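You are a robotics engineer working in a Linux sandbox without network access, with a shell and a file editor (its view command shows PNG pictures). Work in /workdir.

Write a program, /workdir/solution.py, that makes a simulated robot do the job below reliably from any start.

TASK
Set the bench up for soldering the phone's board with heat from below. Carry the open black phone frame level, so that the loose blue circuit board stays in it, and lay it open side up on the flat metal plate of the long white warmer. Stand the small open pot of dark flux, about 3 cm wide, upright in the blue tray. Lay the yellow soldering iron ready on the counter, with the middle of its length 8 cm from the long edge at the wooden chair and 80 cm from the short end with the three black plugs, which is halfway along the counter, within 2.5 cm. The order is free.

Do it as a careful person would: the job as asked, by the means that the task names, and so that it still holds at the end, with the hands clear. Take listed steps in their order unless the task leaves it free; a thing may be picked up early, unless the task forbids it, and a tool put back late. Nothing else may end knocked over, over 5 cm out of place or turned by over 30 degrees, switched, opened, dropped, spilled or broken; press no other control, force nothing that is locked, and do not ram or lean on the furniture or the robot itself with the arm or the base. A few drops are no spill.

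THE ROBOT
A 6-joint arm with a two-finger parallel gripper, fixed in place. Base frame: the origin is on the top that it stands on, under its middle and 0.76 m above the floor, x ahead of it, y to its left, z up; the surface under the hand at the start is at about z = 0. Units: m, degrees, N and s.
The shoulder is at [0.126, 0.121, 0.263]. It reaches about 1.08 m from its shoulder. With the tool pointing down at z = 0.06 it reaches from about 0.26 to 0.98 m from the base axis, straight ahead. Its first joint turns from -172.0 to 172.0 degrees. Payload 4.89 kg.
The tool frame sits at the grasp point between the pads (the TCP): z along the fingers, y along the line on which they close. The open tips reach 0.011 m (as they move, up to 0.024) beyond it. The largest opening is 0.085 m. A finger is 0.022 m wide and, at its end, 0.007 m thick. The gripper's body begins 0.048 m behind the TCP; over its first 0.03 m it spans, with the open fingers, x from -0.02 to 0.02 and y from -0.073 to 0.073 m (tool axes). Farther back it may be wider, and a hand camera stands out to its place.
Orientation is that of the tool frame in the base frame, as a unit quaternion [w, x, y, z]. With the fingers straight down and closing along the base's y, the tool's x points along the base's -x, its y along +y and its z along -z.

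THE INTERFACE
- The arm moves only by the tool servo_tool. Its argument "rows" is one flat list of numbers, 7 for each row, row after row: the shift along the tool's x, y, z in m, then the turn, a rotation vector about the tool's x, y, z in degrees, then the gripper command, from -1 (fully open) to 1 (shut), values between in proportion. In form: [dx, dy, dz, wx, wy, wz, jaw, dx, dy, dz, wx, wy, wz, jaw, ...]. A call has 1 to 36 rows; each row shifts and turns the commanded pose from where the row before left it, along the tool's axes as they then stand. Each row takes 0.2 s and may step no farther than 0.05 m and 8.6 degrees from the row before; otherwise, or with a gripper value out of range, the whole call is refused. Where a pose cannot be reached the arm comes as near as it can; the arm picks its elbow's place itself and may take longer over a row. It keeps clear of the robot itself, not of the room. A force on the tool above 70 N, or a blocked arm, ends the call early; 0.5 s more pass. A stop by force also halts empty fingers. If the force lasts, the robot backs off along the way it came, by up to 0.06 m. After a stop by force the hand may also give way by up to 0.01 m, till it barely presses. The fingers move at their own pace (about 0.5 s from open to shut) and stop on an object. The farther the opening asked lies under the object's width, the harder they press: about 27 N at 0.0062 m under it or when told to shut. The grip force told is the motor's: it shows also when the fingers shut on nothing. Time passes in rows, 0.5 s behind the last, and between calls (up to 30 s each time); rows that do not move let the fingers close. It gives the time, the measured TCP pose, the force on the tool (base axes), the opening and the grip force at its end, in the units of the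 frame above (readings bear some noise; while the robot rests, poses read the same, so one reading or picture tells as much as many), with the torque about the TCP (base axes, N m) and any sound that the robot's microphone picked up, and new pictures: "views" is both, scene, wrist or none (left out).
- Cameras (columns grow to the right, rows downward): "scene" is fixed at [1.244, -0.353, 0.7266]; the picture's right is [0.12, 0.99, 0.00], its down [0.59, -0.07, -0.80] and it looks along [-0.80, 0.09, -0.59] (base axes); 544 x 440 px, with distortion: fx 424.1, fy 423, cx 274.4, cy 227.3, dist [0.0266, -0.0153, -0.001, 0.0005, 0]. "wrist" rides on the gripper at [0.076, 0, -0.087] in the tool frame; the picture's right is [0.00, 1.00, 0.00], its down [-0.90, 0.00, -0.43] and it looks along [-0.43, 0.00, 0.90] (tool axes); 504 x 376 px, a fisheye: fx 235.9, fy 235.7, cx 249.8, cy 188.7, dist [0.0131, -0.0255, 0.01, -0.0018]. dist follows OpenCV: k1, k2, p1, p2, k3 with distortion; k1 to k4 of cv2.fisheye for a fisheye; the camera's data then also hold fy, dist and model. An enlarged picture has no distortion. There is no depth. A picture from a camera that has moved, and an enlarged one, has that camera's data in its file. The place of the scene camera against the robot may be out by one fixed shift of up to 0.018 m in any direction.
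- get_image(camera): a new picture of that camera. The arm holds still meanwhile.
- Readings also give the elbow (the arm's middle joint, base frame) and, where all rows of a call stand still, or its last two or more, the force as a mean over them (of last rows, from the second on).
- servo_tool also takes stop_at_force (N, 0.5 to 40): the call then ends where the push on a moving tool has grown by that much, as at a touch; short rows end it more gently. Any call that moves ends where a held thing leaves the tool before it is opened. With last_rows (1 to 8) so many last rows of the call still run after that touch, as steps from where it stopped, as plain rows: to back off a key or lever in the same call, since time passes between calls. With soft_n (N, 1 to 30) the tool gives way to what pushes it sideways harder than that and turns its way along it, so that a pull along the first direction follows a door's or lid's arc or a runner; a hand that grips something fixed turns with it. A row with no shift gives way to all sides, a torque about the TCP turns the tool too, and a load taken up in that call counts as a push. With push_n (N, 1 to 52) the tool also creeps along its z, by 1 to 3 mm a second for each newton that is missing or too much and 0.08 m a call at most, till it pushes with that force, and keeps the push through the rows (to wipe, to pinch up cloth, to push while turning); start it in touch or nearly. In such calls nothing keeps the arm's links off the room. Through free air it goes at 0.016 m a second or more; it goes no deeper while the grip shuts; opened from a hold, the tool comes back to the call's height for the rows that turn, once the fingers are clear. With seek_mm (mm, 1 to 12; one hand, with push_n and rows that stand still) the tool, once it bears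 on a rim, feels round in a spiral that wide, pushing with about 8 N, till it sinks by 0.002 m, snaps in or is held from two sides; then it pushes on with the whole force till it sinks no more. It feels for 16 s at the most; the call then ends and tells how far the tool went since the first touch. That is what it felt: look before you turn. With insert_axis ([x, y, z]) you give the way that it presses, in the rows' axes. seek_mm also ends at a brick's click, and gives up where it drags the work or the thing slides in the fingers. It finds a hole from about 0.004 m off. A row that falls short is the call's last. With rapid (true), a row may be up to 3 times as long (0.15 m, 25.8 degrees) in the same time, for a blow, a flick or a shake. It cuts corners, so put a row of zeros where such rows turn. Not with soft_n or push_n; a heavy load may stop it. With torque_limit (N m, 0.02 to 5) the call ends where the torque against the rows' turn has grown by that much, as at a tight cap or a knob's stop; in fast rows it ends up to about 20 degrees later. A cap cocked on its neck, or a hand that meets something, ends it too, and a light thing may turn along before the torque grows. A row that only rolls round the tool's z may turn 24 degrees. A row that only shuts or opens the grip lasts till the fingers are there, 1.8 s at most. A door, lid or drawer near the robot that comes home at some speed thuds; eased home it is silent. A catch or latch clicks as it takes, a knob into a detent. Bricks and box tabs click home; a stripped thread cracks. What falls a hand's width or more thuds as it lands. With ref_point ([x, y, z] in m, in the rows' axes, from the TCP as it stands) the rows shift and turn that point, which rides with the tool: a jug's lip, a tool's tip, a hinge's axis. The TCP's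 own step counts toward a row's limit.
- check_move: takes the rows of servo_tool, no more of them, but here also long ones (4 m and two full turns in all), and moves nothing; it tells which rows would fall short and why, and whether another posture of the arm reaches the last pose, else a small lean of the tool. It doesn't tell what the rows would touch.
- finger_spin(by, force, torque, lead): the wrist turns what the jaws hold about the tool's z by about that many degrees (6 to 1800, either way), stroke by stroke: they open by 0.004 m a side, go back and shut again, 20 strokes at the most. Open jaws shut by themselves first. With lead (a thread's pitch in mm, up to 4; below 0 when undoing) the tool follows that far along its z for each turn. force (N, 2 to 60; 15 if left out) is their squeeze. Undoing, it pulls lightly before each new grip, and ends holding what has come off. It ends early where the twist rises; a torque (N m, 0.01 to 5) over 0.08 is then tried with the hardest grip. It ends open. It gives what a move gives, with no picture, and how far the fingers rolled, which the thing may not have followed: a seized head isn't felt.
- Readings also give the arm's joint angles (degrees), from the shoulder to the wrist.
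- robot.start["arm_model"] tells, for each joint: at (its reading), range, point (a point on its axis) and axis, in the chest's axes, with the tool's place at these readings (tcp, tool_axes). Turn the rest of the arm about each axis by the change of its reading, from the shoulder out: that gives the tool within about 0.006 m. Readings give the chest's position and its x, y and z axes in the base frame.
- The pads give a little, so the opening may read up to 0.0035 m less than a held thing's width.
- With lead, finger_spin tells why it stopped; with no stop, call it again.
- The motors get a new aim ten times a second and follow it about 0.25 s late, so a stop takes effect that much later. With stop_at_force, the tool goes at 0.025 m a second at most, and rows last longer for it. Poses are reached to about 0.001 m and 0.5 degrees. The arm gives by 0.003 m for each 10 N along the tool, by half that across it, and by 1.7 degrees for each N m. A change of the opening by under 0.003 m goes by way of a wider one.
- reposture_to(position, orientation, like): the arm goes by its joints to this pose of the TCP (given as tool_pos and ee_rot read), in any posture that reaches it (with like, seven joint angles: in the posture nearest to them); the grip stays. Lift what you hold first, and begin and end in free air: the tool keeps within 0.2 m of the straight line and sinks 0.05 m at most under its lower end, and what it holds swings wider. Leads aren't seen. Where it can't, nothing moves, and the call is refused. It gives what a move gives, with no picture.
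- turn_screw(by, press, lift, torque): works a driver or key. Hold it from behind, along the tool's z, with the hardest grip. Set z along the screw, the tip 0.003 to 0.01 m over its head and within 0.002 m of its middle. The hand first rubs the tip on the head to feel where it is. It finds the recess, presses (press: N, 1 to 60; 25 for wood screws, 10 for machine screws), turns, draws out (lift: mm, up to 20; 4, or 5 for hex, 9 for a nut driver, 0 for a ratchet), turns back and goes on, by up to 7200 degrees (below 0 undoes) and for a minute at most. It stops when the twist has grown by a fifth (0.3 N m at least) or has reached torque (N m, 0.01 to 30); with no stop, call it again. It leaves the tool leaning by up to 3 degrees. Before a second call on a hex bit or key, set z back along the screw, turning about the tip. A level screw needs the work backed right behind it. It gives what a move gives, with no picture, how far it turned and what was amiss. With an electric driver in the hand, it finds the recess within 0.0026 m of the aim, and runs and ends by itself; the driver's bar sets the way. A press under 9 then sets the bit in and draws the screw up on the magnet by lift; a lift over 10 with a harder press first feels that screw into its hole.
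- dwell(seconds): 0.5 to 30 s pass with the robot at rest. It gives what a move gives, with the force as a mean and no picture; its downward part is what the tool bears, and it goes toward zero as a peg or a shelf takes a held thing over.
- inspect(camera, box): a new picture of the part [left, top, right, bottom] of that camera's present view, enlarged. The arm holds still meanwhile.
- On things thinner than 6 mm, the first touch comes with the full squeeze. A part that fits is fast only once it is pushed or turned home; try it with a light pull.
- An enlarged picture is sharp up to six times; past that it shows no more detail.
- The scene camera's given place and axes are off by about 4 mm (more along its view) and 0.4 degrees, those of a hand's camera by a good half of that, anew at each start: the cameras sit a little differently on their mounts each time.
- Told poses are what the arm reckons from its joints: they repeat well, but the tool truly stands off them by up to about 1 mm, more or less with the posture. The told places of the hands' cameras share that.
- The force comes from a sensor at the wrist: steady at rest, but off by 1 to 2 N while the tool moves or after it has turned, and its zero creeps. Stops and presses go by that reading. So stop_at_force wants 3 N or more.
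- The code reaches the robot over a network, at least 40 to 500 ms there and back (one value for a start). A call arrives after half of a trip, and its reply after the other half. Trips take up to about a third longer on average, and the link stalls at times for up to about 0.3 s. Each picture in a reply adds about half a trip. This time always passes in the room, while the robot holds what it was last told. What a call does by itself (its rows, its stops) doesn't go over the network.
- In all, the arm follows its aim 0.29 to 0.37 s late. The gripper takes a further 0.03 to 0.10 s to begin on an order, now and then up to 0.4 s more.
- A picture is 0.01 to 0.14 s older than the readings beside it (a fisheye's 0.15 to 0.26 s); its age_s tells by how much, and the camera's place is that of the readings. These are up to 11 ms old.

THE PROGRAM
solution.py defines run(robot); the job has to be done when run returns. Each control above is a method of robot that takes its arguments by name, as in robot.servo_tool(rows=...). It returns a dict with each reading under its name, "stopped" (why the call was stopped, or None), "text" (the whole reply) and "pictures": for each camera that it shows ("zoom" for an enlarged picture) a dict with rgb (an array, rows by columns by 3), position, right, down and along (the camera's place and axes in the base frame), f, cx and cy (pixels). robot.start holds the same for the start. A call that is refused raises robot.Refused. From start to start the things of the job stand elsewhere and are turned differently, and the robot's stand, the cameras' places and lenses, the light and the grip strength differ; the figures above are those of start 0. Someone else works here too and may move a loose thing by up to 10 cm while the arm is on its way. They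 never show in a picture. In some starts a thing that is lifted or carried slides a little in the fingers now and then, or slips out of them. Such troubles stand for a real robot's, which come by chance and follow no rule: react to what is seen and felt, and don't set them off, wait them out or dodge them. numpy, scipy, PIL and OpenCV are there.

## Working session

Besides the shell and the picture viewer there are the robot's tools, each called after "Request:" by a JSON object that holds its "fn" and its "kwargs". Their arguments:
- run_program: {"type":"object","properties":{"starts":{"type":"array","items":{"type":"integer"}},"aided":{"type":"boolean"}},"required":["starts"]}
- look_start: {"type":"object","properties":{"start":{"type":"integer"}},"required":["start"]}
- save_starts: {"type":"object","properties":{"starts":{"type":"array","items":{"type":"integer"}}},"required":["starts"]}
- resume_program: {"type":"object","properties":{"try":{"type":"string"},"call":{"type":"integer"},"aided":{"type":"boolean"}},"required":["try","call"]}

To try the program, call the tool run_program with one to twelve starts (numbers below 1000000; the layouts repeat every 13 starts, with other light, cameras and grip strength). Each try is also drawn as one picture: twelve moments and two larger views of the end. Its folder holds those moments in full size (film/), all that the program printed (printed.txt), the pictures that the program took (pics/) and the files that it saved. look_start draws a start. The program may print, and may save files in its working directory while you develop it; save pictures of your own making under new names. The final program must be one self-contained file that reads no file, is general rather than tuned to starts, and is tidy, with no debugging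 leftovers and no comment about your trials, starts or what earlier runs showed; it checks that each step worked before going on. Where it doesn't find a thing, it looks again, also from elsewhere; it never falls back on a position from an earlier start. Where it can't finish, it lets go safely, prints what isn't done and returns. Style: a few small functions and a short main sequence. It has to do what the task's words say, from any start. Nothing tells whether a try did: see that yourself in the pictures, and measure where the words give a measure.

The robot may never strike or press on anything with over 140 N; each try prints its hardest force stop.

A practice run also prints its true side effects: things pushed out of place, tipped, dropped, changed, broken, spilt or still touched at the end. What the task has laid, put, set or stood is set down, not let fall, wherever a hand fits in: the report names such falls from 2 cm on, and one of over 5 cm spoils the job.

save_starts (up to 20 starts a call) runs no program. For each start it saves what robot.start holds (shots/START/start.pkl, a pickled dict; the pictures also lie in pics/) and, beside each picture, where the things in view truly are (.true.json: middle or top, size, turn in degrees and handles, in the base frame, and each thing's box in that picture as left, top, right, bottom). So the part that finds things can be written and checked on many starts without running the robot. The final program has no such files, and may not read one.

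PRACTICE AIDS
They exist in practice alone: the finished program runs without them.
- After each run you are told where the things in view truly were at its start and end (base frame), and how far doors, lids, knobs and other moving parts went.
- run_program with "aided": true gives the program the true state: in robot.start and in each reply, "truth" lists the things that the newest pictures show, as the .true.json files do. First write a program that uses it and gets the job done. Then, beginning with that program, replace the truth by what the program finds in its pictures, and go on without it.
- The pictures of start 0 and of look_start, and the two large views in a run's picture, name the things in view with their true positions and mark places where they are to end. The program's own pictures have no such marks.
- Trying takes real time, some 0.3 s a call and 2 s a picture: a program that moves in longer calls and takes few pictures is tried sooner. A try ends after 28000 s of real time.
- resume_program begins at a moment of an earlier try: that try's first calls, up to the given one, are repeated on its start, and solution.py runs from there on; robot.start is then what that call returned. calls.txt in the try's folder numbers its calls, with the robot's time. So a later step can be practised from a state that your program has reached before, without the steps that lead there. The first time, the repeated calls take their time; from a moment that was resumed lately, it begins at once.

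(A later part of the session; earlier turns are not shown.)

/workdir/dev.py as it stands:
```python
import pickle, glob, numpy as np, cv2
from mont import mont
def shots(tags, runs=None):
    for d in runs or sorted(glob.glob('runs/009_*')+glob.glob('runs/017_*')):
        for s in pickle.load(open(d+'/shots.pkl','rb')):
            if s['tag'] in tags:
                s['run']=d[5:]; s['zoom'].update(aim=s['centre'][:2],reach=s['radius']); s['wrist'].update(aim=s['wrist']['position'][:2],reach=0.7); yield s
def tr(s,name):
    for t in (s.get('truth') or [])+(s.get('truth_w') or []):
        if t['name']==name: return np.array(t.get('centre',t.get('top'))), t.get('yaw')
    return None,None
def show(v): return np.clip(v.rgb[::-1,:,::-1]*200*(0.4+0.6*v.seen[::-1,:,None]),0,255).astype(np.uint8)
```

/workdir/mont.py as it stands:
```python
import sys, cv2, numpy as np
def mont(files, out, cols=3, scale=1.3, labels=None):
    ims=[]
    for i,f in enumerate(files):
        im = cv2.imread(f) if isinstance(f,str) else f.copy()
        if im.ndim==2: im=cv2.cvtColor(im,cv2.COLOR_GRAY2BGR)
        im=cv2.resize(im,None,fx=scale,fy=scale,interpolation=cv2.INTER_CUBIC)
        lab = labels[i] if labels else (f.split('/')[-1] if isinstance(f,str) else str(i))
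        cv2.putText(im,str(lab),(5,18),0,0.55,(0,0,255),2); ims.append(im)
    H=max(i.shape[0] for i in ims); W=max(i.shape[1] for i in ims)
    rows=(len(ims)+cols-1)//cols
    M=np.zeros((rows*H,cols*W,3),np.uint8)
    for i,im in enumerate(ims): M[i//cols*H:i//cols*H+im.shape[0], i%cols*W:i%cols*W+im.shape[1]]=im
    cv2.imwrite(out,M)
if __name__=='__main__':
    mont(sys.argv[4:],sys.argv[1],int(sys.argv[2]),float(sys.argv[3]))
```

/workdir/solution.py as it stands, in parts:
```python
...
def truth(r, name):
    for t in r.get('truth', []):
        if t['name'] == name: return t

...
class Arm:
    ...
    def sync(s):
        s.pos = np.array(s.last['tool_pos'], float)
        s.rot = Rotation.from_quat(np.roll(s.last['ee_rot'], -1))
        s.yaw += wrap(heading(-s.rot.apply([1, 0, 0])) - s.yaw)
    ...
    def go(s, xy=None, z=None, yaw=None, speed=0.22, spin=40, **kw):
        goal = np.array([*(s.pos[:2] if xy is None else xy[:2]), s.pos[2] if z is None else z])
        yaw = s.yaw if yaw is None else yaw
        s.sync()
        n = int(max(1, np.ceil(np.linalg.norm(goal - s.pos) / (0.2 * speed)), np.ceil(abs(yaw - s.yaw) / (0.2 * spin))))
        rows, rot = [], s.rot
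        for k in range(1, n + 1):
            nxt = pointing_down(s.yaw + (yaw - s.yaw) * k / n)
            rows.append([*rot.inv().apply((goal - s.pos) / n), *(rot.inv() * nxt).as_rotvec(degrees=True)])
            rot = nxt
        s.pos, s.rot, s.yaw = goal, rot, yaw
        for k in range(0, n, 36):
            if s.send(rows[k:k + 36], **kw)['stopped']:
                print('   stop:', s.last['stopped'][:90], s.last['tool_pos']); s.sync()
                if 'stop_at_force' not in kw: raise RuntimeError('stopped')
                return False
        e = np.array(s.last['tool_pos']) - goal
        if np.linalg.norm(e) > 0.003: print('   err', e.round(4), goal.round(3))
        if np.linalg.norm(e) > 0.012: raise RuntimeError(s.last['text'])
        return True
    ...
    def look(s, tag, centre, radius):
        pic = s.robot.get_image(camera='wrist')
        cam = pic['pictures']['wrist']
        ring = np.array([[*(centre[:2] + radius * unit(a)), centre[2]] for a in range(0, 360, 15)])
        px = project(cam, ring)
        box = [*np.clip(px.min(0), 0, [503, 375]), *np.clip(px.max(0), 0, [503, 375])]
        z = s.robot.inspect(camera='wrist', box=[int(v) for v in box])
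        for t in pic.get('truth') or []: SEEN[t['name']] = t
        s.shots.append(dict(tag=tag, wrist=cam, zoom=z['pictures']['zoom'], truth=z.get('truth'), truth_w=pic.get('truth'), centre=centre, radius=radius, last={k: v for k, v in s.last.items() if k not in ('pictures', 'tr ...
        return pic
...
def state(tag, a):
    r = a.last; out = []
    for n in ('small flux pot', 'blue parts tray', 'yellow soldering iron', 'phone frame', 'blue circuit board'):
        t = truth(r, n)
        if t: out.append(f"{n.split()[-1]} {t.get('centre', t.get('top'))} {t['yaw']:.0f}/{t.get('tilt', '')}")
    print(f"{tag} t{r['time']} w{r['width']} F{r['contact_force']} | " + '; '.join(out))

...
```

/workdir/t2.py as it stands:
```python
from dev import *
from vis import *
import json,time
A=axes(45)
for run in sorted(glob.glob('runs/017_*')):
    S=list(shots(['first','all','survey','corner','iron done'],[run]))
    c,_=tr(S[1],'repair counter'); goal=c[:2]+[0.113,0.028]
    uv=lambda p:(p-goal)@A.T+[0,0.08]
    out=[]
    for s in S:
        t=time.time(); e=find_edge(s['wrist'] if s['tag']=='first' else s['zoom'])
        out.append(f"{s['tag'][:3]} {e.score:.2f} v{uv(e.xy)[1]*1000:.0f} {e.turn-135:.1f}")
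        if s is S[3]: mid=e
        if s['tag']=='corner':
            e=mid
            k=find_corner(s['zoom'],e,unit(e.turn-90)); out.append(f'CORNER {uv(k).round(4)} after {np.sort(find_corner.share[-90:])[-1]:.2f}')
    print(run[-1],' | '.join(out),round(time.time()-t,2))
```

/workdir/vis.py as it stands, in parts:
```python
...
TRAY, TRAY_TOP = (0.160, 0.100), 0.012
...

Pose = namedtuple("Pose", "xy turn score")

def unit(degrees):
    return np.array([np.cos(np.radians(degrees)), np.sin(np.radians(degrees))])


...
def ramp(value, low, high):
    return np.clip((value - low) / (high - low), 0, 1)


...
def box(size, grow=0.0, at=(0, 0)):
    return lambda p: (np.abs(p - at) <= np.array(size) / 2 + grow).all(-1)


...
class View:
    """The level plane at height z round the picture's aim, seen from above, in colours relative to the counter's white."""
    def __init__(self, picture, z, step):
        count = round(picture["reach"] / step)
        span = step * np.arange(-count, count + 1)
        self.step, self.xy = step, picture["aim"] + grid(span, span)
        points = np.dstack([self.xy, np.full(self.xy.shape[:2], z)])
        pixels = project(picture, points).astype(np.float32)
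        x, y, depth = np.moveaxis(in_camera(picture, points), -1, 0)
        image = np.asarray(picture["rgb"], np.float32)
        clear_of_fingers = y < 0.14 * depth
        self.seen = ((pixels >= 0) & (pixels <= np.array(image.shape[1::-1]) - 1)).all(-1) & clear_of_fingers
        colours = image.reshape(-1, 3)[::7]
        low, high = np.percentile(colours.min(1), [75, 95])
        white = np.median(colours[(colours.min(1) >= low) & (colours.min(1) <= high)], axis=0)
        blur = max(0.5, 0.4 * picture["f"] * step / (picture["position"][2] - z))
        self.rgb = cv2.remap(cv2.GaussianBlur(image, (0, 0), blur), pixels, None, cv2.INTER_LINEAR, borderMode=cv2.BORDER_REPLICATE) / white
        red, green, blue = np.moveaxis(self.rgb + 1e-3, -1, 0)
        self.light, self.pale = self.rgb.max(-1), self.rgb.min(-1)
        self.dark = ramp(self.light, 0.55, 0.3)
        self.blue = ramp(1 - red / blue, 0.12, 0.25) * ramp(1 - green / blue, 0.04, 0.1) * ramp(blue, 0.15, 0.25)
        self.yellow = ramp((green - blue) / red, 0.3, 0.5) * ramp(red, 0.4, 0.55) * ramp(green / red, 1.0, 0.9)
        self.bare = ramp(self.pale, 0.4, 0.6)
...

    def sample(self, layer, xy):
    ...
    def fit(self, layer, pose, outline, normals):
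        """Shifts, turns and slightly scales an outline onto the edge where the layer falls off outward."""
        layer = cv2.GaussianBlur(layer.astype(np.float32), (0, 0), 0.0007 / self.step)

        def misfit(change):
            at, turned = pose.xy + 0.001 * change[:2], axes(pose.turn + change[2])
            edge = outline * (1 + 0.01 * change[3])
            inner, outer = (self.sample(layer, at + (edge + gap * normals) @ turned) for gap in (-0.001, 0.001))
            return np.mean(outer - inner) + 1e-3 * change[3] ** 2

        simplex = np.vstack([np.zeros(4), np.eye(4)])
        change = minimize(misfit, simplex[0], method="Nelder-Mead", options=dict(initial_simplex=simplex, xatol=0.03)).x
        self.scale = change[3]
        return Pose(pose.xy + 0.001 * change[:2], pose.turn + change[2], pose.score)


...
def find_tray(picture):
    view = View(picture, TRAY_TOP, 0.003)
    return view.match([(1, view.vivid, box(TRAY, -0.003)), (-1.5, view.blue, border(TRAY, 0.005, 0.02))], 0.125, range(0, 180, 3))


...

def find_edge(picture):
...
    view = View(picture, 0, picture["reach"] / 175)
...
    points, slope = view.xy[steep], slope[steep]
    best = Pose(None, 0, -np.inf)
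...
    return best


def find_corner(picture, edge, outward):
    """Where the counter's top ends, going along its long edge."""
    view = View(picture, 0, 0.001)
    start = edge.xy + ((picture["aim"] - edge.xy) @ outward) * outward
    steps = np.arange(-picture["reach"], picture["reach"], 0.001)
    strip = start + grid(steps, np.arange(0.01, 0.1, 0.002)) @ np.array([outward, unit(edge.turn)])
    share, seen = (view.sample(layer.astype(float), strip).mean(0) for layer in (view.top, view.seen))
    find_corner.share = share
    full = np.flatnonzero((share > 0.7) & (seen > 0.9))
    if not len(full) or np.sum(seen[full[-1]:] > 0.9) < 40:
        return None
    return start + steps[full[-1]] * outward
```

```bash
cd /workdir && python - <<'E'
s=open('vis.py').read()
a=s.index('def find_edge'); b=s.index('def find_corner')
s=s[:a]+'''def find_edge(picture):
    """The longest straight border of the counter's top on the side away from the robot; turn points inward."""
    view = View(picture, 0, picture["reach"] / 175)
    slope = np.stack(np.gradient(cv2.GaussianBlur(np.maximum(view.top, view.vivid), (0, 0), 1.2))[::-1], -1)
    steep = view.seen & (np.linalg.norm(slope, axis=-1) > 0.08)
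    points, slope = view.xy[steep], slope[steep]
    best = Pose(None, 0, -np.inf)
    for turn in np.arange(0, 360, 0.25):
        offset, rise = -points @ unit(turn), slope @ unit(turn)
        facing = (rise > 0.95 * np.linalg.norm(slope, axis=-1)) & (offset > 0.3)
        votes = np.convolve(np.bincount((2 * offset[facing] / view.step).astype(int), rise[facing] ** 2, 7), np.hanning(7), "same")
        score = 5 * votes.max() * view.step / picture["reach"]
        if score > max(best.score, 0):
            aim = picture["aim"]
            best = Pose(aim - (aim @ unit(turn) + (votes.argmax() + 0.5) * view.step / 2) * unit(turn), turn, score)
    return best


'''+s[b:]
s=s.replace("        self.bare = ramp(self.pale, 0.4, 0.6)\n","        self.bare = ramp(self.pale, 0.4, 0.6)\n        self.vivid = self.blue * ramp(self.light - self.pale, 0.15, 0.25)\n        self.top = ramp(red, 0.5, 0.85) * ramp(blue / red, 1.08, 1.03)\n")
s=s.replace("    vivid = view.blue * ramp(view.light - view.pale, 0.15, 0.25)\n","").replace("(1, vivid, box(TRAY","(1, view.vivid, box(TRAY")
s=s.replace("    top = (view.pale > 0.78) & (view.rgb[..., 2] < 1.04 * view.rgb[..., 0])\n","").replace("for layer in (top, view.seen)","for layer in (view.top, view.seen)")
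open('vis.py','w').write(s)
s=open('t2.py').read()
open('t2.py','w').write(s[:s.index('for n in range(13)')])
E
python t2.py
```

```text
1 fir 0.66 v1 -0.2 | all 0.66 v2 -0.2 | sur 1.03 v0 0.0 | sur 0.74 v0 0.0 | sur 0.59 v0 0.0 | cor 0.24 v-1 29.5 | CORNER [8.04e-01 5.00e-04] after 0.41 | iro 0.58 v0 0.0 | iro 0.99 v1 -0.2 0.43
2 fir 0.62 v3 -0.2 | all 0.77 v-0 -0.2 | sur 0.97 v0 0.0 | sur 0.71 v0 0.0 | sur 0.49 v-2 -0.2 | cor 0.27 v80 90.0 | CORNER [8.06e-01 5.00e-04] after 0.37 | iro 0.57 v-0 -0.2 | iro 0.95 v0 -0.2 0.39
3 fir 0.58 v2 0.5 | all 0.83 v-0 0.5 | sur 0.95 v0 0.0 | sur 0.78 v0 0.0 | sur 0.67 v-1 0.2 | cor 0.26 v80 90.5 | CORNER [7.96e-01 5.00e-04] after 0.39 | iro 0.57 v0 0.0 | iro 0.98 v1 0.2 0.39
4 fir 0.53 v5 -0.2 | all 1.09 v4 0.0 | sur 1.09 v5 0.0 | sur 0.81 v5 0.0 | sur 0.38 v4 0.0 | cor 0.26 v80 90.2 | CORNER [0.799  0.0046] after 0.36 | iro 0.63 v6 0.0 | iro 1.03 v5 0.0 0.41
5 fir 0.57 v-1 0.0 | all 0.79 v1 0.2 | sur 0.93 v1 0.2 | sur 0.84 v0 0.0 | sur 0.66 v-0 0.0 | cor 0.28 v80 90.5 | CORNER [8.01e-01 5.00e-04] after 0.33 | iro 0.58 v-0 0.2 | iro 1.13 v1 0.0 0.4
6 fir 0.66 v0 -0.2 | all 0.79 v-0 -0.2 | sur 0.99 v0 0.0 | sur 0.73 v0 0.0 | sur 0.61 v-0 -0.2 | cor 0.23 v80 90.0 | CORNER [8.e-01 5.e-04] after 0.44 | iro 0.62 v1 0.0 | iro 0.92 v1 0.0 0.4
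```

```bash
cd /workdir && cat > main.py <<'E'
"""Sets the bench up: phone frame onto the warmer's plate, flux pot into the blue tray, soldering iron to its mark.

Everything is found in pictures of the wrist camera. The tool always points down; its yaw is the way that camera leans.
"""
from collections import namedtuple

import cv2
import numpy as np
from scipy.ndimage import map_coordinates
from scipy.optimize import minimize
from scipy.spatial.transform import Rotation

FRAME_SIZE, FRAME_TOP, FRAME_FLOOR, FRAME_WALL = (0.156, 0.086), 0.006, 0.0025, 0.038
TRAY_SIZE, TRAY_TOP, TRAY_FLOOR = (0.160, 0.100), 0.012, 0.003
PANEL_SIZE, PANEL_TOP = (0.056, 0.092), 0.055
PLATE_TOP, PLATE_FROM_PANEL = 0.066, 0.1225
POT_TOP, POT_GRIP = 0.047, 0.037
IRON_LENGTH, IRON_AXIS, IRON_GRIP, COLLAR_TO_MIDDLE = 0.269, 0.011, 0.026, 0.0305
MARK_FROM_END, MARK_FROM_EDGE = 0.80, 0.08

OPEN, FINGERTIP, CAMERA_BACK, CAMERA_UP = 0.085, 0.024, 0.076, 0.087
NEAR, FAR = 0.23, 0.44  # heights of the camera above what it looks at
CLEAR = 0.15  # height at which the empty hand passes over the things on the bench

Pose = namedtuple("Pose", "xy turn score", defaults=[0.0])
NOTHING = Pose(None, 0, -np.inf)


class Mishap(Exception):
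    """A step did not go as planned."""


# Geometry

def unit(degrees):
    return np.array([np.cos(np.radians(degrees)), np.sin(np.radians(degrees))])


def axes(degrees):
    return np.array([unit(degrees), unit(degrees + 90)])


def heading(vector):
    return np.degrees(np.arctan2(vector[1], vector[0]))


def wrap(angle, period=360):
    return (angle + period / 2) % period - period / 2


def distance(a, b):
    return np.linalg.norm(a - b)


def ramp(value, low, high):
    return np.clip((value - low) / (high - low), 0, 1)


def grid(xs, ys):
    return np.stack(np.meshgrid(xs, ys), -1)


def box(size, grow=0.0, at=(0, 0)):
    return lambda p: (np.abs(p - at) <= np.array(size) / 2 + grow).all(-1)


def border(size, inner, outer):
    return lambda p: box(size, outer)(p) & ~box(size, inner)(p)


def ring(inner, outer):
    return lambda p: np.abs(np.linalg.norm(p, axis=-1) - (inner + outer) / 2) <= (outer - inner) / 2


def foot(edge, xy):
    """The point of the counter's edge nearest to xy."""
    return xy - ((xy - edge.xy) @ unit(edge.turn)) * unit(edge.turn)


# Seeing

def in_camera(picture, points):
    local = (points - picture["position"]) @ np.array([picture["right"], picture["down"], picture["along"]]).T
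    return np.moveaxis(local, -1, 0)


def project(picture, points):
    x, y, depth = in_camera(picture, points)
    if picture.get("model") == "fisheye":
        radius = np.maximum(np.hypot(x, y), 1e-9)
        angle = np.arctan2(radius, depth)
        scale = angle * (1 + sum(k * angle ** (2 * i + 2) for i, k in enumerate(picture["dist"]))) / radius
    else:
        scale = 1 / np.maximum(depth, 1e-6)
    return np.stack([picture["cx"] + picture["f"] * scale * x,
                     picture["cy"] + picture.get("fy", picture["f"]) * scale * y], -1)


def balanced(rgb):
    """The colours as shares of the counter's white."""
    colours = np.asarray(rgb, np.float32).reshape(-1, 3)[::7]
    low, high = np.percentile(colours.min(1), [75, 95])
    white = np.median(colours[(colours.min(1) >= low) & (colours.min(1) <= high)], axis=0)
    return np.asarray(rgb, np.float32) / np.maximum(white, 1)


class View:
    """The level plane at height z round a picture's aim, seen from straight above, as colour layers from 0 to 1."""

    def __init__(self, picture, z, step):
        count = round(picture["reach"] / step)
        span = step * np.arange(-count, count + 1)
        self.step, self.xy = step, picture["aim"] + grid(span, span)
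        points = np.dstack([self.xy, np.full(self.xy.shape[:2], z)])
        pixels = project(picture, points).astype(np.float32)
        blur = max(0.5, 0.4 * picture["f"] * step / (picture["position"][2] - z))
        image = cv2.GaussianBlur(balanced(picture["rgb"]), (0, 0), blur)
        x, y, depth = in_camera(picture, points)
        clear_of_fingers = y < 0.14 * depth + 0.7 * np.maximum(np.abs(x) - 0.55 * depth, 0)
        self.seen = clear_of_fingers & ((pixels >= 0) & (pixels <= np.array(image.shape[1::-1]) - 1)).all(-1)

        rgb = cv2.remap(image, pixels, None, cv2.INTER_LINEAR, borderMode=cv2.BORDER_REPLICATE) + 1e-3
        red, green, blue = np.moveaxis(rgb, -1, 0)
        self.light, pale = rgb.max(-1), rgb.min(-1)
        self.white = ramp(pale, 0.4, 0.6)
        self.blue = ramp(red / blue, 0.88, 0.75) * ramp(green / blue, 0.96, 0.9) * ramp(blue, 0.15, 0.25)
        self.vivid_blue = self.blue * ramp(self.light - pale, 0.15, 0.25)
        self.dark = ramp(self.light, 0.55, 0.3)
        self.yellow = ramp((green - blue) / red, 0.3, 0.5) * ramp(red, 0.4, 0.55) * ramp(green / red, 1.0, 0.9)
        self.counter = ramp(red, 0.5, 0.85) * ramp(blue / red, 1.08, 1.03)
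        self.clutter = np.maximum(ramp(self.light, 0.35, 0.22), ramp(pale / self.light, 0.75, 0.6))

    def sample(self, layer, xy):
        cells = (xy - self.xy[0, 0]) / self.step
        return map_coordinates(layer, [cells[..., 1], cells[..., 0]], output=float, order=1, mode="nearest")

    def mean(self, layer, pose, xs, ys):
        """The layer's mean over the spans xs and ys along the pose's axes."""
        return self.sample(layer, pose.xy + grid(np.linspace(*xs, 25), np.linspace(*ys, 25)) @ axes(pose.turn)).mean()

    def match(self, parts, radius, turns):
        """The pose with the best weighted sum of means; a part is (weight, layer, region in the thing's axes)."""
        span = self.step * np.arange(-round(radius / self.step), round(radius / self.step) + 1)
        parts = [(weight, np.where(self.seen, layer, 0.3).astype(np.float32), region) for weight, layer, region in parts]
        best = NOTHING
        for turn in turns:
            local, total = grid(span, span) @ axes(turn).T, 0
            for weight, layer, region in parts:
                kernel = region(local).astype(np.float32)
                total += weight * cv2.filter2D(layer, -1, kernel / kernel.sum(), borderType=cv2.BORDER_REPLICATE)
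            peak = np.unravel_index(np.argmax(total), total.shape)
            if total[peak] > best.score:
                best = Pose(self.xy[peak], turn, float(total[peak]))
        return best

    def fit(self, layer, pose, size):
        """Refines a pose by laying a rectangle of about that size on the outline of the layer."""
        layer = cv2.GaussianBlur(layer, (0, 0), 0.0007 / self.step)
        normals = np.repeat([[1, 0], [0, 1], [-1, 0], [0, -1]], 30, axis=0)
        outline = (normals + np.tile(np.linspace(-0.8, 0.8, 30), 4)[:, None] * normals[:, ::-1]) * size / 2

        def changed(change):
            return Pose(pose.xy + 0.001 * change[:2], pose.turn + change[2], pose.score)

        def misfit(change):
            xy, turn, _ = changed(change)
            inner, outer = (self.sample(layer, xy + (outline * (1 + 0.01 * change[3]) + gap * normals) @ axes(turn))
                            for gap in (-0.001, 0.001))
            return np.mean(outer - inner) + 0.001 * change[3] ** 2

        simplex = np.vstack([np.zeros(4), np.eye(4)])
        return changed(minimize(misfit, simplex[0], method="Nelder-Mead", options={"initial_simplex": simplex}).x)


def find_frame(picture, z):
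    """A dark rim, with a light floor and something blue inside it."""
    view = View(picture, z, 0.002)
    pose = view.match([(1, view.dark, border(FRAME_SIZE, -0.006, 0)), (-1, view.dark, border(FRAME_SIZE, 0.002, 0.01)),
                       (0.5, view.white, border(FRAME_SIZE, -0.022, -0.01)), (0.5, view.blue, box(FRAME_SIZE, -0.02))],
                      0.11, range(0, 180, 2))
    view = View(picture, z, 0.0006)
    return view.fit(ramp(view.light, 0.7, 0.25), pose, FRAME_SIZE)


def find_panel(picture, z):
    """The warmer's blue panel with its black display; turn points to the plate, which adjoins it."""
    view = View(picture, z, 0.002)
    pose = view.match([(0.5, view.blue, border(PANEL_SIZE, -0.007, -0.001)),
                       (0.5, ramp(view.light, 0.3, 0.15), box((0.034, 0.018), at=(0, 0.016))),
                       (-1, 1 - view.white, border(PANEL_SIZE, 0.002, 0.006))], 0.065, range(0, 360, 4))
    view = View(picture, z, 0.0006)
    return view.fit(1 - view.white, pose, PANEL_SIZE)


def find_tray(picture, z):
    """A blue rectangle of the tray's size with nothing blue round it."""
    view = View(picture, z, 0.003)
    return view.match([(1, view.vivid_blue, box(TRAY_SIZE, -0.003)), (-1.5, view.blue, border(TRAY_SIZE, 0.005, 0.02))],
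                      0.125, range(0, 180, 3))


def find_pot(picture, z):
    """The round black mouth of the upright pot."""
    view = View(picture, z, 0.001)
    return view.match([(1, ramp(view.light, 0.4, 0.2), ring(0, 0.01)),
                       (-1.5, view.dark * (1 - view.blue), ring(0.016, 0.023))], 0.024, [0])


def find_iron(picture, z):
    """The middle of the iron's length and the heading of its tip, from the yellow handle, which is thicker in front."""
    view = View(picture, z, 0.001)
    solid = cv2.morphologyEx(((view.yellow > 0.5) & view.seen).astype(np.uint8), cv2.MORPH_CLOSE, np.ones((3, 3)))
    solid = cv2.morphologyEx(solid, cv2.MORPH_OPEN, cv2.getStructuringElement(cv2.MORPH_ELLIPSE, (11, 11)))
    count, labels = cv2.connectedComponents(solid)
    best = NOTHING
    for label in range(1, count):
        points = view.xy[labels == label]
        centre = points.mean(0)
        turn = heading(np.linalg.svd(points - centre, full_matrices=False)[2][0])
        along, across = axes(turn) @ (points - centre).T
        if np.sum(along > along.max() - 0.035) < np.sum(along < along.min() + 0.035):
            turn, along = wrap(turn + 180), -along
        score = 1 - abs(np.ptp(along) - 0.14) / 0.1 - abs(np.ptp(across) - 0.022) / 0.03
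        if score > best.score:
            best = Pose(centre + (along.max() - COLLAR_TO_MIDDLE) * unit(turn), turn, score)
    return best


def find_edge(picture):
    """The longest straight border of the counter on the side away from the robot; turn points inward."""
    view = View(picture, 0, picture["reach"] / 175)
    slope = np.dstack(np.gradient(cv2.GaussianBlur(np.maximum(view.counter, view.vivid_blue), (0, 0), 1.2))[::-1])
    steep = view.seen & (np.linalg.norm(slope, axis=-1) > 0.08)
    points, slope = view.xy[steep], slope[steep]
    best = NOTHING
    for turn in np.arange(0, 360, 0.25):
        offset, rise = -points @ unit(turn), slope @ unit(turn)
        facing = (rise > 0.95 * np.linalg.norm(slope, axis=-1)) & (offset > 0.3)
        votes = np.bincount((2 * offset[facing] / view.step).astype(int), rise[facing] ** 2, 7)
        votes = np.convolve(votes, np.hanning(7), "same") / 35
        if votes.max() > max(best.score, 0.36):
            best = Pose(-(votes.argmax() + 0.5) * view.step / 2 * unit(turn), turn, votes.max())
    return best


def find_corner(picture, edge, outward):
    """Where the counter ends, going outward along its edge; None if the picture doesn't show that."""
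    view = View(picture, 0, 0.001)
    start, steps = foot(edge, picture["aim"]), np.arange(-picture["reach"], picture["reach"], 0.001)
    strip = start + grid(steps, np.arange(0.015, 0.1, 0.002)) @ np.array([outward, unit(edge.turn)])
    seen = view.sample(view.seen.astype(float), strip).mean(0) > 0.9
    bare = np.flatnonzero(seen & (view.sample(view.counter, strip).mean(0) > 0.7))
    if len(bare) and seen[bare[-1]:].sum() > 50:
        beyond = strip[:, bare[-1]:bare[-1] + 50]
        if view.sample(view.vivid_blue, beyond).mean() < 0.1:
            return start + steps[bare[-1]] * outward
    return None


Thing = namedtuple("Thing", "name find z sure")
PANEL = Thing("warmer", find_panel, PANEL_TOP, 0.7)
FRAME = Thing("phone frame", find_frame, FRAME_TOP, 0.95)
TRAY = Thing("blue tray", find_tray, TRAY_TOP, 0.72)
POT = Thing("flux pot", find_pot, POT_TOP, 0.76)
IRON = Thing("soldering iron", find_iron, IRON_AXIS, 0.7)


# Moving

class Arm:
    def __init__(self, robot):
        self.robot, self.opening, self.yaw = robot, OPEN, 0.0
        self.camera_error = np.zeros(2)
        self.held, self.trail = 0.0, []
        self.read(robot.start)
        self.target = (self.position[:2], self.position[2], self.yaw)

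    def read(self, reply):
        self.position, self.width = np.array(reply["tool_pos"], float), reply["width"]
        self.rotation = Rotation.from_quat(np.roll(reply["ee_rot"], -1))
        self.yaw += wrap(heading(self.rotation.apply([-1, 0, 0])) - self.yaw)

    def send(self, rows, **options):
        """Runs rows with the present opening and tells whether the call was stopped."""
        jaw = 1 - 2 * self.opening / OPEN
        reply = self.robot.servo_tool(rows=[float(value) for row in rows for value in (*row, jaw)], **options)
        self.read(reply)
        if self.width < 0.5 * self.held:
            self.held = 0.0
            raise Mishap("it slipped out of the fingers")
        return bool(reply["stopped"])

    def move(self, xy=None, z=None, yaw=None, speed=0.2, feel=None):
        """Goes in a straight line. With feel (N) it stops at a touch, and tells whether there was one."""
        xy, z, yaw = (old if new is None else new for old, new in zip(self.target, (xy, z, yaw)))
        shift, swing, rotation = np.append(xy, z) - self.position, yaw - self.yaw, self.rotation
        count = int(np.ceil(max(1, np.linalg.norm(shift) / (0.2 * speed), abs(swing) / (4 if self.held else 8))))
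        rows = []
        for left in range(count - 1, -1, -1):
            after = Rotation.from_euler("yz", [180, yaw - swing * left / count], degrees=True)
            rows.append([*rotation.inv().apply(shift / count), *(rotation.inv() * after).as_rotvec(degrees=True)])
            rotation = after
        options = {"stop_at_force": feel} if feel else {}
        try:
            stopped = any(self.send(rows[i:i + 36], **options) for i in range(0, count, 36))
        finally:
            self.target = (self.position[:2], self.position[2], self.yaw)
        if stopped and feel:
            return True
        if stopped or distance(self.position, np.append(xy, z)) > 0.012:
            raise Mishap("the arm did not get through")
        self.target = (xy, z, yaw)
        return False

    def easy(self, yaw, period=360):
        """The equivalent yaw that twists the wrist least from straight ahead of the shoulder."""
        bearing = heading(self.position) - 15
        return bearing + wrap(yaw - bearing, period)

    def grip(self, opening):
        self.opening = opening
        self.send(np.zeros((3, 6)))

    def reach(self, xy, z, yaw, opening):
        """Brings the empty hand down to a place, feeling for anything in the way."""
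        self.opening = opening
        self.move(xy, yaw=yaw)
        self.move(z=z + 0.05, speed=0.1)
        if not any(not self.move(xy, z, speed=0.025, feel=4) for _ in range(2)):
            raise Mishap("the fingers met something on the way down")

    def lower(self, z, leeway, speed=0.01):
        """Lowers the hand until it is borne, which has to be at z or at most leeway above."""
        xy = self.target[0]
        self.move(xy, min(self.position[2], z + 0.01), speed=0.025, feel=3)
        for _ in range(2):
            if not self.move(xy, z - 0.005, speed=speed, feel=3):
                break
            if self.position[2] < z + leeway:
                return
        raise Mishap("the hand was not borne at the expected height")

    def take(self, least, most):
        """Shuts the fingers on something whose width has to be in this range."""
        opening = self.opening
        self.grip(0)
        if not least < self.width < most:
            self.grip(opening)
            raise Mishap("the fingers did not get hold of it")
        self.held, self.trail = self.width, [self.target]

    def carry(self, xy=None, z=None, yaw=None, speed=0.1):
        self.move(xy, z, yaw, speed)
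        self.trail.append(self.target)

    def release(self, room=0.02):
        """Opens by so much and draws the hand straight up."""
        opening, self.held = self.held + room, 0.0
        self.grip(min(max(opening, self.opening), OPEN))
        self.move(z=self.position[2] + 0.03, speed=0.04)
        self.move(z=max(self.position[2], CLEAR))

    def let_go(self):
        """Takes what is still held back along its way, sets it down where it came from and clears the hand."""
        for _ in range(3):
            try:
                if self.held:
                    for waypoint in self.trail[:0:-1]:
                        self.move(*waypoint, speed=0.08)
                    self.move(z=self.trail[0][1] - 0.005, speed=0.01, feel=3)
                self.release(0.007)
                return
            except Mishap:
                self.trail = self.trail[:1]

    def snap(self, xy, z, reach, enlarge=True):
        """A wrist picture of what lies within reach of a place, with the camera's position corrected."""
        picture = self.robot.get_image(camera="wrist")["pictures"]["wrist"]
        if enlarge:
            pixels = project(picture, np.array([[*(xy + reach * unit(turn)), z] for turn in range(0, 360, 15)]))
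            size = np.array(picture["rgb"].shape[1::-1])
            part = [*np.clip(pixels.min(0), 0, size - 40), *np.clip(pixels.max(0), 40, size - 1)]
            picture = self.robot.inspect(camera="wrist", box=[int(value) for value in part])["pictures"]["zoom"]
        position = np.array(picture["position"]) - np.append(self.camera_error @ axes(self.yaw), 0)
        return dict(picture, position=position, aim=xy, reach=reach)

    def look(self, xy, z, yaw, height):
        """A picture of a place from that height above it, or from as near as the arm gets."""
        stand = xy + (CAMERA_BACK - 0.14 * height) * unit(yaw)
        stand *= np.clip(np.linalg.norm(stand), 0.3, 0.87) / np.linalg.norm(stand)
        if not self.held:
            self.opening = OPEN
        self.move(stand, z + height - CAMERA_UP, yaw, 0.1 if self.held else 0.22)
        return self.snap(xy, z, 0.55 * height)


# Finding the way round the bench

class Bench:
    def __init__(self, arm):
        self.arm, self.picture = arm, None
        self.edge = self.first_edge()
        self.yaw = wrap(self.edge.turn + 180)
        pictures = self.survey(0.15)
        self.last_seen = {thing: max((thing.find(picture, thing.z) for picture in pictures), key=lambda pose: pose.score).xy
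                          for thing in (PANEL, FRAME, TRAY, POT, IRON)}
        self.calibrate()

    def look(self, xy, z, height):
        self.picture = self.arm.look(xy, z, self.yaw, height)
        return self.picture

    def first_edge(self):
        """The counter's long edge, seen from high up."""
        self.arm.move(z=0.48)
        bearing = heading(self.arm.position)
        for swing in (None, 0, -45, 45):
            if swing is not None:
                self.arm.move(0.55 * unit(bearing + swing), yaw=bearing + swing)
            edge = find_edge(self.arm.snap(self.arm.position[:2], 0, 0.7, enlarge=False))
            if edge.xy is not None:
                return edge
        raise Mishap("the counter's edge was not found")

    def survey(self, inward, stations=(-0.5, -0.18, 0.14, 0.46)):
        """Pictures of a strip of the counter, that far in from its edge."""
        places = [foot(self.edge, np.zeros(2)) + np.array([inward, along]) @ axes(self.edge.turn) for along in stations]
        if distance(places[0], self.arm.position[:2]) > distance(places[-1], self.arm.position[:2]):
            places.reverse()
        self.arm.move(z=max(self.arm.position[2], FAR - CAMERA_UP))
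        return [self.look(place, 0, FAR) for place in places]

    def guesses(self, thing):
        """Places worth a close look: where the thing was, round there, then all over the counter."""
        if self.last_seen[thing] is not None:
            yield self.last_seen[thing]
            yield thing.find(self.look(self.last_seen[thing], 0, FAR), thing.z).xy
        for inward, stations in ((0.12, (-0.55, -0.28, 0, 0.28, 0.55)), (0.35, (-0.45, -0.15, 0.15, 0.45))):
            poses = [thing.find(picture, thing.z) for picture in self.survey(inward, stations)]
            yield from [pose.xy for pose in sorted(poses, key=lambda pose: -pose.score)[:3] if pose.score > 0.7 * thing.sure]

    def locate(self, thing):
        """The thing's pose, from a close picture that has it in the middle."""
        for xy in self.guesses(thing):
            for _ in range(3):
                if xy is None:
                    break
                pose = thing.find(self.look(xy, thing.z, NEAR), thing.z)
                if pose.score > thing.sure and distance(pose.xy, xy) < 0.015:
                    self.last_seen[thing] = pose.xy
                    return pose
                xy = pose.xy if pose.score > 0.7 * thing.sure and distance(pose.xy, xy) >= 0.015 else None
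        raise Mishap(f"the {thing.name} was not found")

    def calibrate(self):
        """Measures how far the camera sits off its told place, by looking at the warmer from opposite sides."""
        for _ in range(3):
            side = self.arm.easy(self.yaw + 90)
            xy = self.locate(PANEL).xy
            one, other = (find_panel(self.arm.look(xy, PANEL_TOP, yaw, NEAR), PANEL_TOP) for yaw in (side, side - 180))
            if min(one.score, other.score) > PANEL.sure and distance(one.xy, other.xy) < 0.025:
                self.arm.camera_error += axes(side) @ (one.xy - other.xy) / 2
                return
        raise Mishap("the camera could not be calibrated")

    def iron_mark(self):
        """The iron's place, measured from the corner at the warmer's end of the counter, where the plugs are."""
        outward = unit(self.edge.turn + 90) * np.sign(unit(self.edge.turn + 90) @ self.last_seen[PANEL])
        for beyond in (0.3, 0.4, 0.2, 0.55):
            aim = foot(self.edge, self.last_seen[PANEL]) + beyond * outward + 0.06 * unit(self.edge.turn)
            corner = find_corner(self.look(aim, 0, FAR), self.edge, outward)
            if corner is None:
                continue
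            middle = corner - MARK_FROM_END * outward
            edge = find_edge(self.look(middle + 0.06 * unit(self.edge.turn), 0, FAR))
            if edge.xy is not None and distance(foot(edge, middle), middle) < 0.03:
                return foot(edge, middle) + MARK_FROM_EDGE * unit(edge.turn)
        raise Mishap("the counter's corner was not found")


# The jobs: each looks first, and returns True if its thing is in place; otherwise it moves the thing there

def lay_iron(arm, iron, place):
    """Takes the iron by the handle and moves it low and slowly, so that the cord follows quietly."""
    yaw = arm.easy(iron.turn, 180)
    arm.reach(iron.xy - 0.02 * unit(iron.turn), IRON_GRIP, yaw, 0.045)
    arm.take(0.014, 0.027)
    arm.carry(z=IRON_GRIP + 0.03, speed=0.05)
    arm.carry(place.xy - 0.02 * unit(place.turn), yaw=yaw + wrap(place.turn - iron.turn), speed=0.06)
    arm.lower(IRON_GRIP, 0.008)
    arm.release()


def gap(iron, frame):
    """The distance between the iron's axis and the frame's outline."""
    points = iron.xy + np.linspace(-0.5, 0.5, 100)[:, None] * IRON_LENGTH * unit(iron.turn)
    outside = np.abs((points - frame.xy) @ axes(frame.turn).T) - np.array(FRAME_SIZE) / 2
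    return np.linalg.norm(np.maximum(outside, 0), axis=1).min()


def free_frame(bench):
    """Swings the iron aside about its tail if it lies on the frame; returns the frame's pose, freshly seen."""
    for _ in range(3):
        iron, frame = bench.locate(IRON), bench.locate(FRAME)
        if gap(iron, frame) > 0.01:
            return frame
        tail = iron.xy - IRON_LENGTH / 2 * unit(iron.turn)
        turns = iron.turn + np.array(sorted(range(-90, 91, 2), key=abs))
        places = [Pose(tail + IRON_LENGTH / 2 * unit(turn), turn) for turn in turns]
        place = max(places, key=lambda place: min(gap(place, frame), 0.02))
        lay_iron(bench.arm, bench.locate(IRON), place)
        bench.last_seen[IRON] = place.xy
    raise Mishap("the iron still lies on the frame")


def pinch_place(view, frame):
    """A place on a long wall, in the frame's axes, that is near the middle and has room for a finger on both sides."""
    def cost(place):
        along, across = place
        xs = (along - 0.014, along + 0.014)
        inner, outer = (view.mean(view.clutter, frame, xs, across + np.sign(across) * np.array(ys))
                        for ys in ((-0.017, -0.007), (0.008, 0.018)))
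        return inner + outer + 2 * abs(along)

    return min(grid(np.arange(-0.05, 0.051, 0.002), [-FRAME_WALL, FRAME_WALL]).reshape(-1, 2), key=cost)


def frame_job(bench):
    arm, panel = bench.arm, bench.locate(PANEL)
    plate = Pose(panel.xy + PLATE_FROM_PANEL * unit(panel.turn), panel.turn)
    base = PLATE_TOP
    frame = find_frame(bench.look(plate.xy, base + FRAME_TOP, NEAR), base + FRAME_TOP)
    if frame.score < FRAME.sure:
        frame, base = free_frame(bench), 0.0
    view = View(bench.picture, base + FRAME_FLOOR, 0.0006)
    if view.mean(view.blue, frame, (-0.07, 0.07), (-0.035, 0.035)) < 0.1:
        raise Mishap("the board is not in the frame")
    twist = wrap(plate.turn - frame.turn, 180)
    if base and distance(frame.xy, plate.xy) < 0.008 and abs(twist) < 6:
        bench.last_seen[FRAME] = frame.xy
        return True

    pinch = pinch_place(view, frame)
    start, end = frame.xy + pinch @ axes(frame.turn), plate.xy + pinch @ axes(frame.turn + twist)
    yaw = arm.easy(frame.turn + twist / 2, 180) - twist / 2
    arm.reach(start, base + FINGERTIP + 0.012, yaw, 0.018)
    arm.lower(base + FINGERTIP + FRAME_FLOOR, 0.0013, speed=0.005)
    arm.grip(0.012)
    arm.take(0.004, 0.0105)
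    low, high = arm.position[2] + 0.033, PLATE_TOP + FINGERTIP + 0.025
    arm.carry(z=arm.position[2] + 0.008, speed=0.01)
    arm.carry(z=min(low, high), speed=0.04)
    if distance(start, end) > 0.28:
        arm.carry(end + 0.28 * unit(heading(start - end)), yaw=yaw + twist)
    arm.carry(z=high, speed=0.06)
    arm.carry(end, yaw=yaw + twist)
    arm.lower(PLATE_TOP + FINGERTIP + FRAME_FLOOR, 0.006)
    arm.release(0.007)
    return False


def tray_ahead(bench, tray, side):
    """Carries the pot up to the tray and looks sideways whether that still stands there; returns its pose."""
    for _ in range(3):
        bench.arm.carry(tray.xy + 0.12 * side - 0.02 * unit(bench.edge.turn), yaw=bench.yaw, speed=0.15)
        seen = find_tray(bench.arm.snap(tray.xy, TRAY_TOP, 0.2, enlarge=False), TRAY_TOP)
        if seen.score > 0.6 and distance(seen.xy, tray.xy) < 0.02:
            return tray
        height = bench.arm.target[1]
        bench.arm.carry(z=CLEAR)
        tray = bench.locate(TRAY)
        bench.arm.carry(tray.xy + 0.12 * side)
        bench.arm.carry(z=height)
    raise Mishap("the tray does not stay in place")


def pot_job(bench):
    arm = bench.arm
    tray, pot = bench.locate(TRAY), bench.locate(POT)
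    if box(TRAY_SIZE, -0.02)(axes(tray.turn) @ (pot.xy - tray.xy)):
        return True

    view = View(bench.picture, 0.015, 0.001)
    yaw = min(bench.yaw + np.array([0, -30, 30, -60, 60, 90]),
              key=lambda yaw: round(10 * sum(view.mean(view.clutter, Pose(pot.xy, yaw), (-0.015, 0.015), ys)
                                             for ys in ((-0.06, -0.024), (0.024, 0.06)))))
    arm.reach(pot.xy, POT_GRIP, yaw, 0.055)
    arm.take(0.024, 0.036)
    arm.carry(z=POT_GRIP + 0.03, speed=0.05)
    along = unit(bench.edge.turn + 90)
    side = along * np.copysign(1, (pot.xy - tray.xy) @ along)
    arm.carry(foot(bench.edge, pot.xy) + 0.08 * unit(bench.edge.turn), yaw=bench.yaw)
    tray = tray_ahead(bench, tray, side)
    arm.carry(tray.xy)
    arm.lower(POT_GRIP + TRAY_FLOOR, 0.009)
    arm.release()
    bench.last_seen[POT] = tray.xy
    return False


def iron_job(bench):
    if bench.mark is None:
        bench.mark = bench.iron_mark()
    iron = bench.locate(IRON)
    if distance(iron.xy, bench.mark) < 0.012:
        return True
    if bench.last_seen[FRAME] is not None and distance(bench.last_seen[FRAME], bench.mark) < 0.15:
        raise Mishap("the frame is in the way")

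    # The tip slants toward the edge, so that the tail keeps the cord's bend on the counter.
    turn = min((bench.yaw - 65, bench.yaw + 65), key=lambda turn: abs(wrap(turn - iron.turn)))
    lay_iron(bench.arm, iron, Pose(bench.mark, turn))
    bench.last_seen[IRON] = bench.mark
    return False


JOBS = {"the phone frame on the warmer's plate": frame_job,
        "the flux pot in the blue tray": pot_job,
        "the soldering iron at its mark": iron_job}


def complete(name, bench):
    """Works at a job until a look confirms it."""
    for _ in range(5):
        try:
            if JOBS[name](bench):
                return True
        except Mishap as mishap:
            print(f"Trouble with {name}: {mishap}.")
            bench.arm.let_go()
    return False


def run(robot):
    arm, undone = Arm(robot), list(JOBS)
    try:
        bench = Bench(arm)
        bench.mark = None
        for _ in range(2):
            undone = [name for name in JOBS if not complete(name, bench)]
        arm.move(z=0.3)
    except (Mishap, robot.Refused) as trouble:
        print(f"Stopping: {trouble}.")
        arm.let_go()
    print("Not done: " + "; ".join(undone) + "." if undone else "All done.")
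E
cat > devwrap.py <<'E'


# ---- development wrapper ----
import pickle, sys, traceback
_run = run
class _Proxy:
    def __init__(s, robot): s.r = robot; s.start = robot.start; s.Refused = robot.Refused; s.log = open('log.txt', 'w'); s.n = 0; s.truth = {}; s.pics = []
    def __getattr__(s, name):
        def call(**kw):
            r = getattr(s.r, name)(**kw); s.n += 1
            for t in r.get('truth') or []: s.truth[t['name']] = t
            if name == 'servo_tool':
                who = '<'.join(f.name for f in traceback.extract_stack()[-2:-8:-1] if f.name not in ('send', '<genexpr>', 'complete', '<listcomp>', 'run'))
                st = ' '.join(f"{k.split()[-1]}{t.get('centre', t.get('top'))}{t['yaw']:.0f}/{t.get('tilt', '')}" for t in r.get('truth') or [] for k in [t['name']] if k in ('small flux pot', 'blue parts tray', 'yellow soldering iron', 'phone frame', 'blue circuit board'))
                print(s.n, f"t{r['time']}", who, r['tool_pos'], 'w', r['width'], 'F', r['contact_force'], (r['stopped'] or '')[:110], r.get('sound') or '', st, file=s.log, flush=True)
            return r
        return call
def run(robot):
    p = _Proxy(robot); g = globals()
    def logged(f):
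        def inner(picture, *a):
            out = f(picture, *a)
            print('   ', p.n, f.__name__, *[np.round(v, 4) if v is not None else v for v in (out if isinstance(out, tuple) else [out])], file=p.log, flush=True)
            p.pics.append(dict(n=p.n, f=f.__name__, picture=picture, args=[tuple(v) if isinstance(v, tuple) else v for v in a], out=tuple(out) if isinstance(out, tuple) else out, truth=dict(p.truth)))
            return out
        return inner
    for k in ('PANEL', 'FRAME', 'TRAY', 'POT', 'IRON'): g[k] = g[k]._replace(find=logged(g[k].find))
    for k in ('find_frame', 'find_panel', 'find_tray', 'find_edge', 'find_corner'): g[k] = logged(g[k])
    try: _run(p)
    finally: pickle.dump(p.pics, open('finds.pkl', 'wb'))
E
cat main.py devwrap.py > solution.py && cat > t3.py <<'E'
from dev import *
from main import *
for s in shots(['frame']):
    f=find_frame(s['zoom'],FRAME_TOP); v=View(s['zoom'],FRAME_FLOOR,0.0006)
    print(s['run'],round(f.turn,1),pinch_place(v,f).round(3),'blue',round(v.mean(v.blue,f,(-0.07,0.07),(-0.035,0.035)),2),
      [round(v.mean(v.clutter,f,(a-0.014,a+0.014),(-0.031,-0.021))+v.mean(v.clutter,f,(a-0.014,a+0.014),(-0.056,-0.046)),2).item() for a in np.arange(-0.05,0.051,0.01)])
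for s in shots(['frame done']): print(round(find_frame(s['zoom'],0.072).score,2),end=' ')
for s in shots(['plate']): print(round(find_frame(s['zoom'],0.072).score,2),end=' ')
print()
for s in shots(['pot done']): print(round(find_pot(s['zoom'],0.047).score,2),end=' ')
ims=[]
for s in list(shots(['first']))[:1]+list(shots(['tray held']))[:2]:
    w=s['wrist']; 
    if s['tag']!='first': w['reach']=0.3
    v=View(w,0,w['reach']/200); ims.append((np.clip(v.light,0,1)*255*(0.5+0.5*v.seen))[::-1].astype(np.uint8))
mont(ims,'tmp/a.png',3,0.9)
E
python t3.py
```

```text
009_start0 44.0 [-0.028 -0.038] blue 0.22 [0.0, 0.0, 0.0, 0.08, 0.19, 0.24, 0.15, 0.1, 0.14, 0.24, 0.44]
017_start1 43.7 [-0.028 -0.038] blue 0.23 [0.0, 0.0, 0.0, 0.08, 0.2, 0.24, 0.15, 0.09, 0.14, 0.22, 0.44]
017_start2 43.8 [-0.028 -0.038] blue 0.22 [0.0, 0.0, 0.0, 0.09, 0.2, 0.25, 0.16, 0.11, 0.16, 0.27, 0.5]
017_start3 44.4 [-0.028 -0.038] blue 0.22 [0.0, 0.0, 0.0, 0.09, 0.2, 0.24, 0.16, 0.11, 0.17, 0.26, 0.49]
017_start4 44.0 [-0.028 -0.038] blue 0.22 [0.0, 0.0, 0.0, 0.09, 0.21, 0.27, 0.2, 0.16, 0.23, 0.36, 0.54]
017_start5 44.1 [-0.028 -0.038] blue 0.23 [0.0, 0.0, 0.0, 0.08, 0.19, 0.24, 0.15, 0.09, 0.13, 0.22, 0.46]
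017_start6 43.8 [-0.028 -0.038] blue 0.22 [0.0, 0.0, 0.0, 0.07, 0.17, 0.21, 0.14, 0.09, 0.14, 0.23, 0.44]
1.24 1.39 1.31 1.31 1.19 1.4 1.3 0.81 0.83 0.81 0.83 0.81 0.84 0.81 
0.94 0.95 0.93 0.93 0.95 0.94 0.95 
```

View /workdir/tmp/a.png

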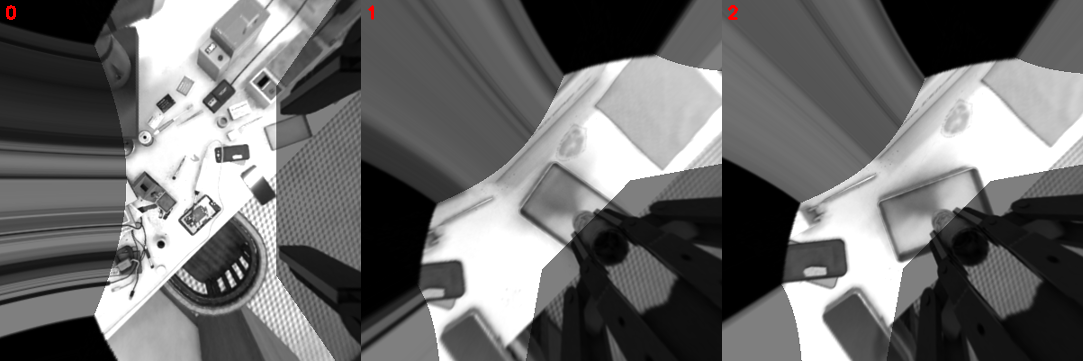

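```bash
cd /workdir && sed -i 's/FRAME = Thing("phone frame", find_frame, FRAME_TOP, 0.95)/FRAME = Thing("phone frame", find_frame, FRAME_TOP, 1.0)/; /^        bench.mark = None/d; s/self.arm, self.picture = arm, None/self.arm, self.picture, self.mark = arm, None, None/' main.py && cat main.py devwrap.py > solution.py
```

```text
(no output)
```

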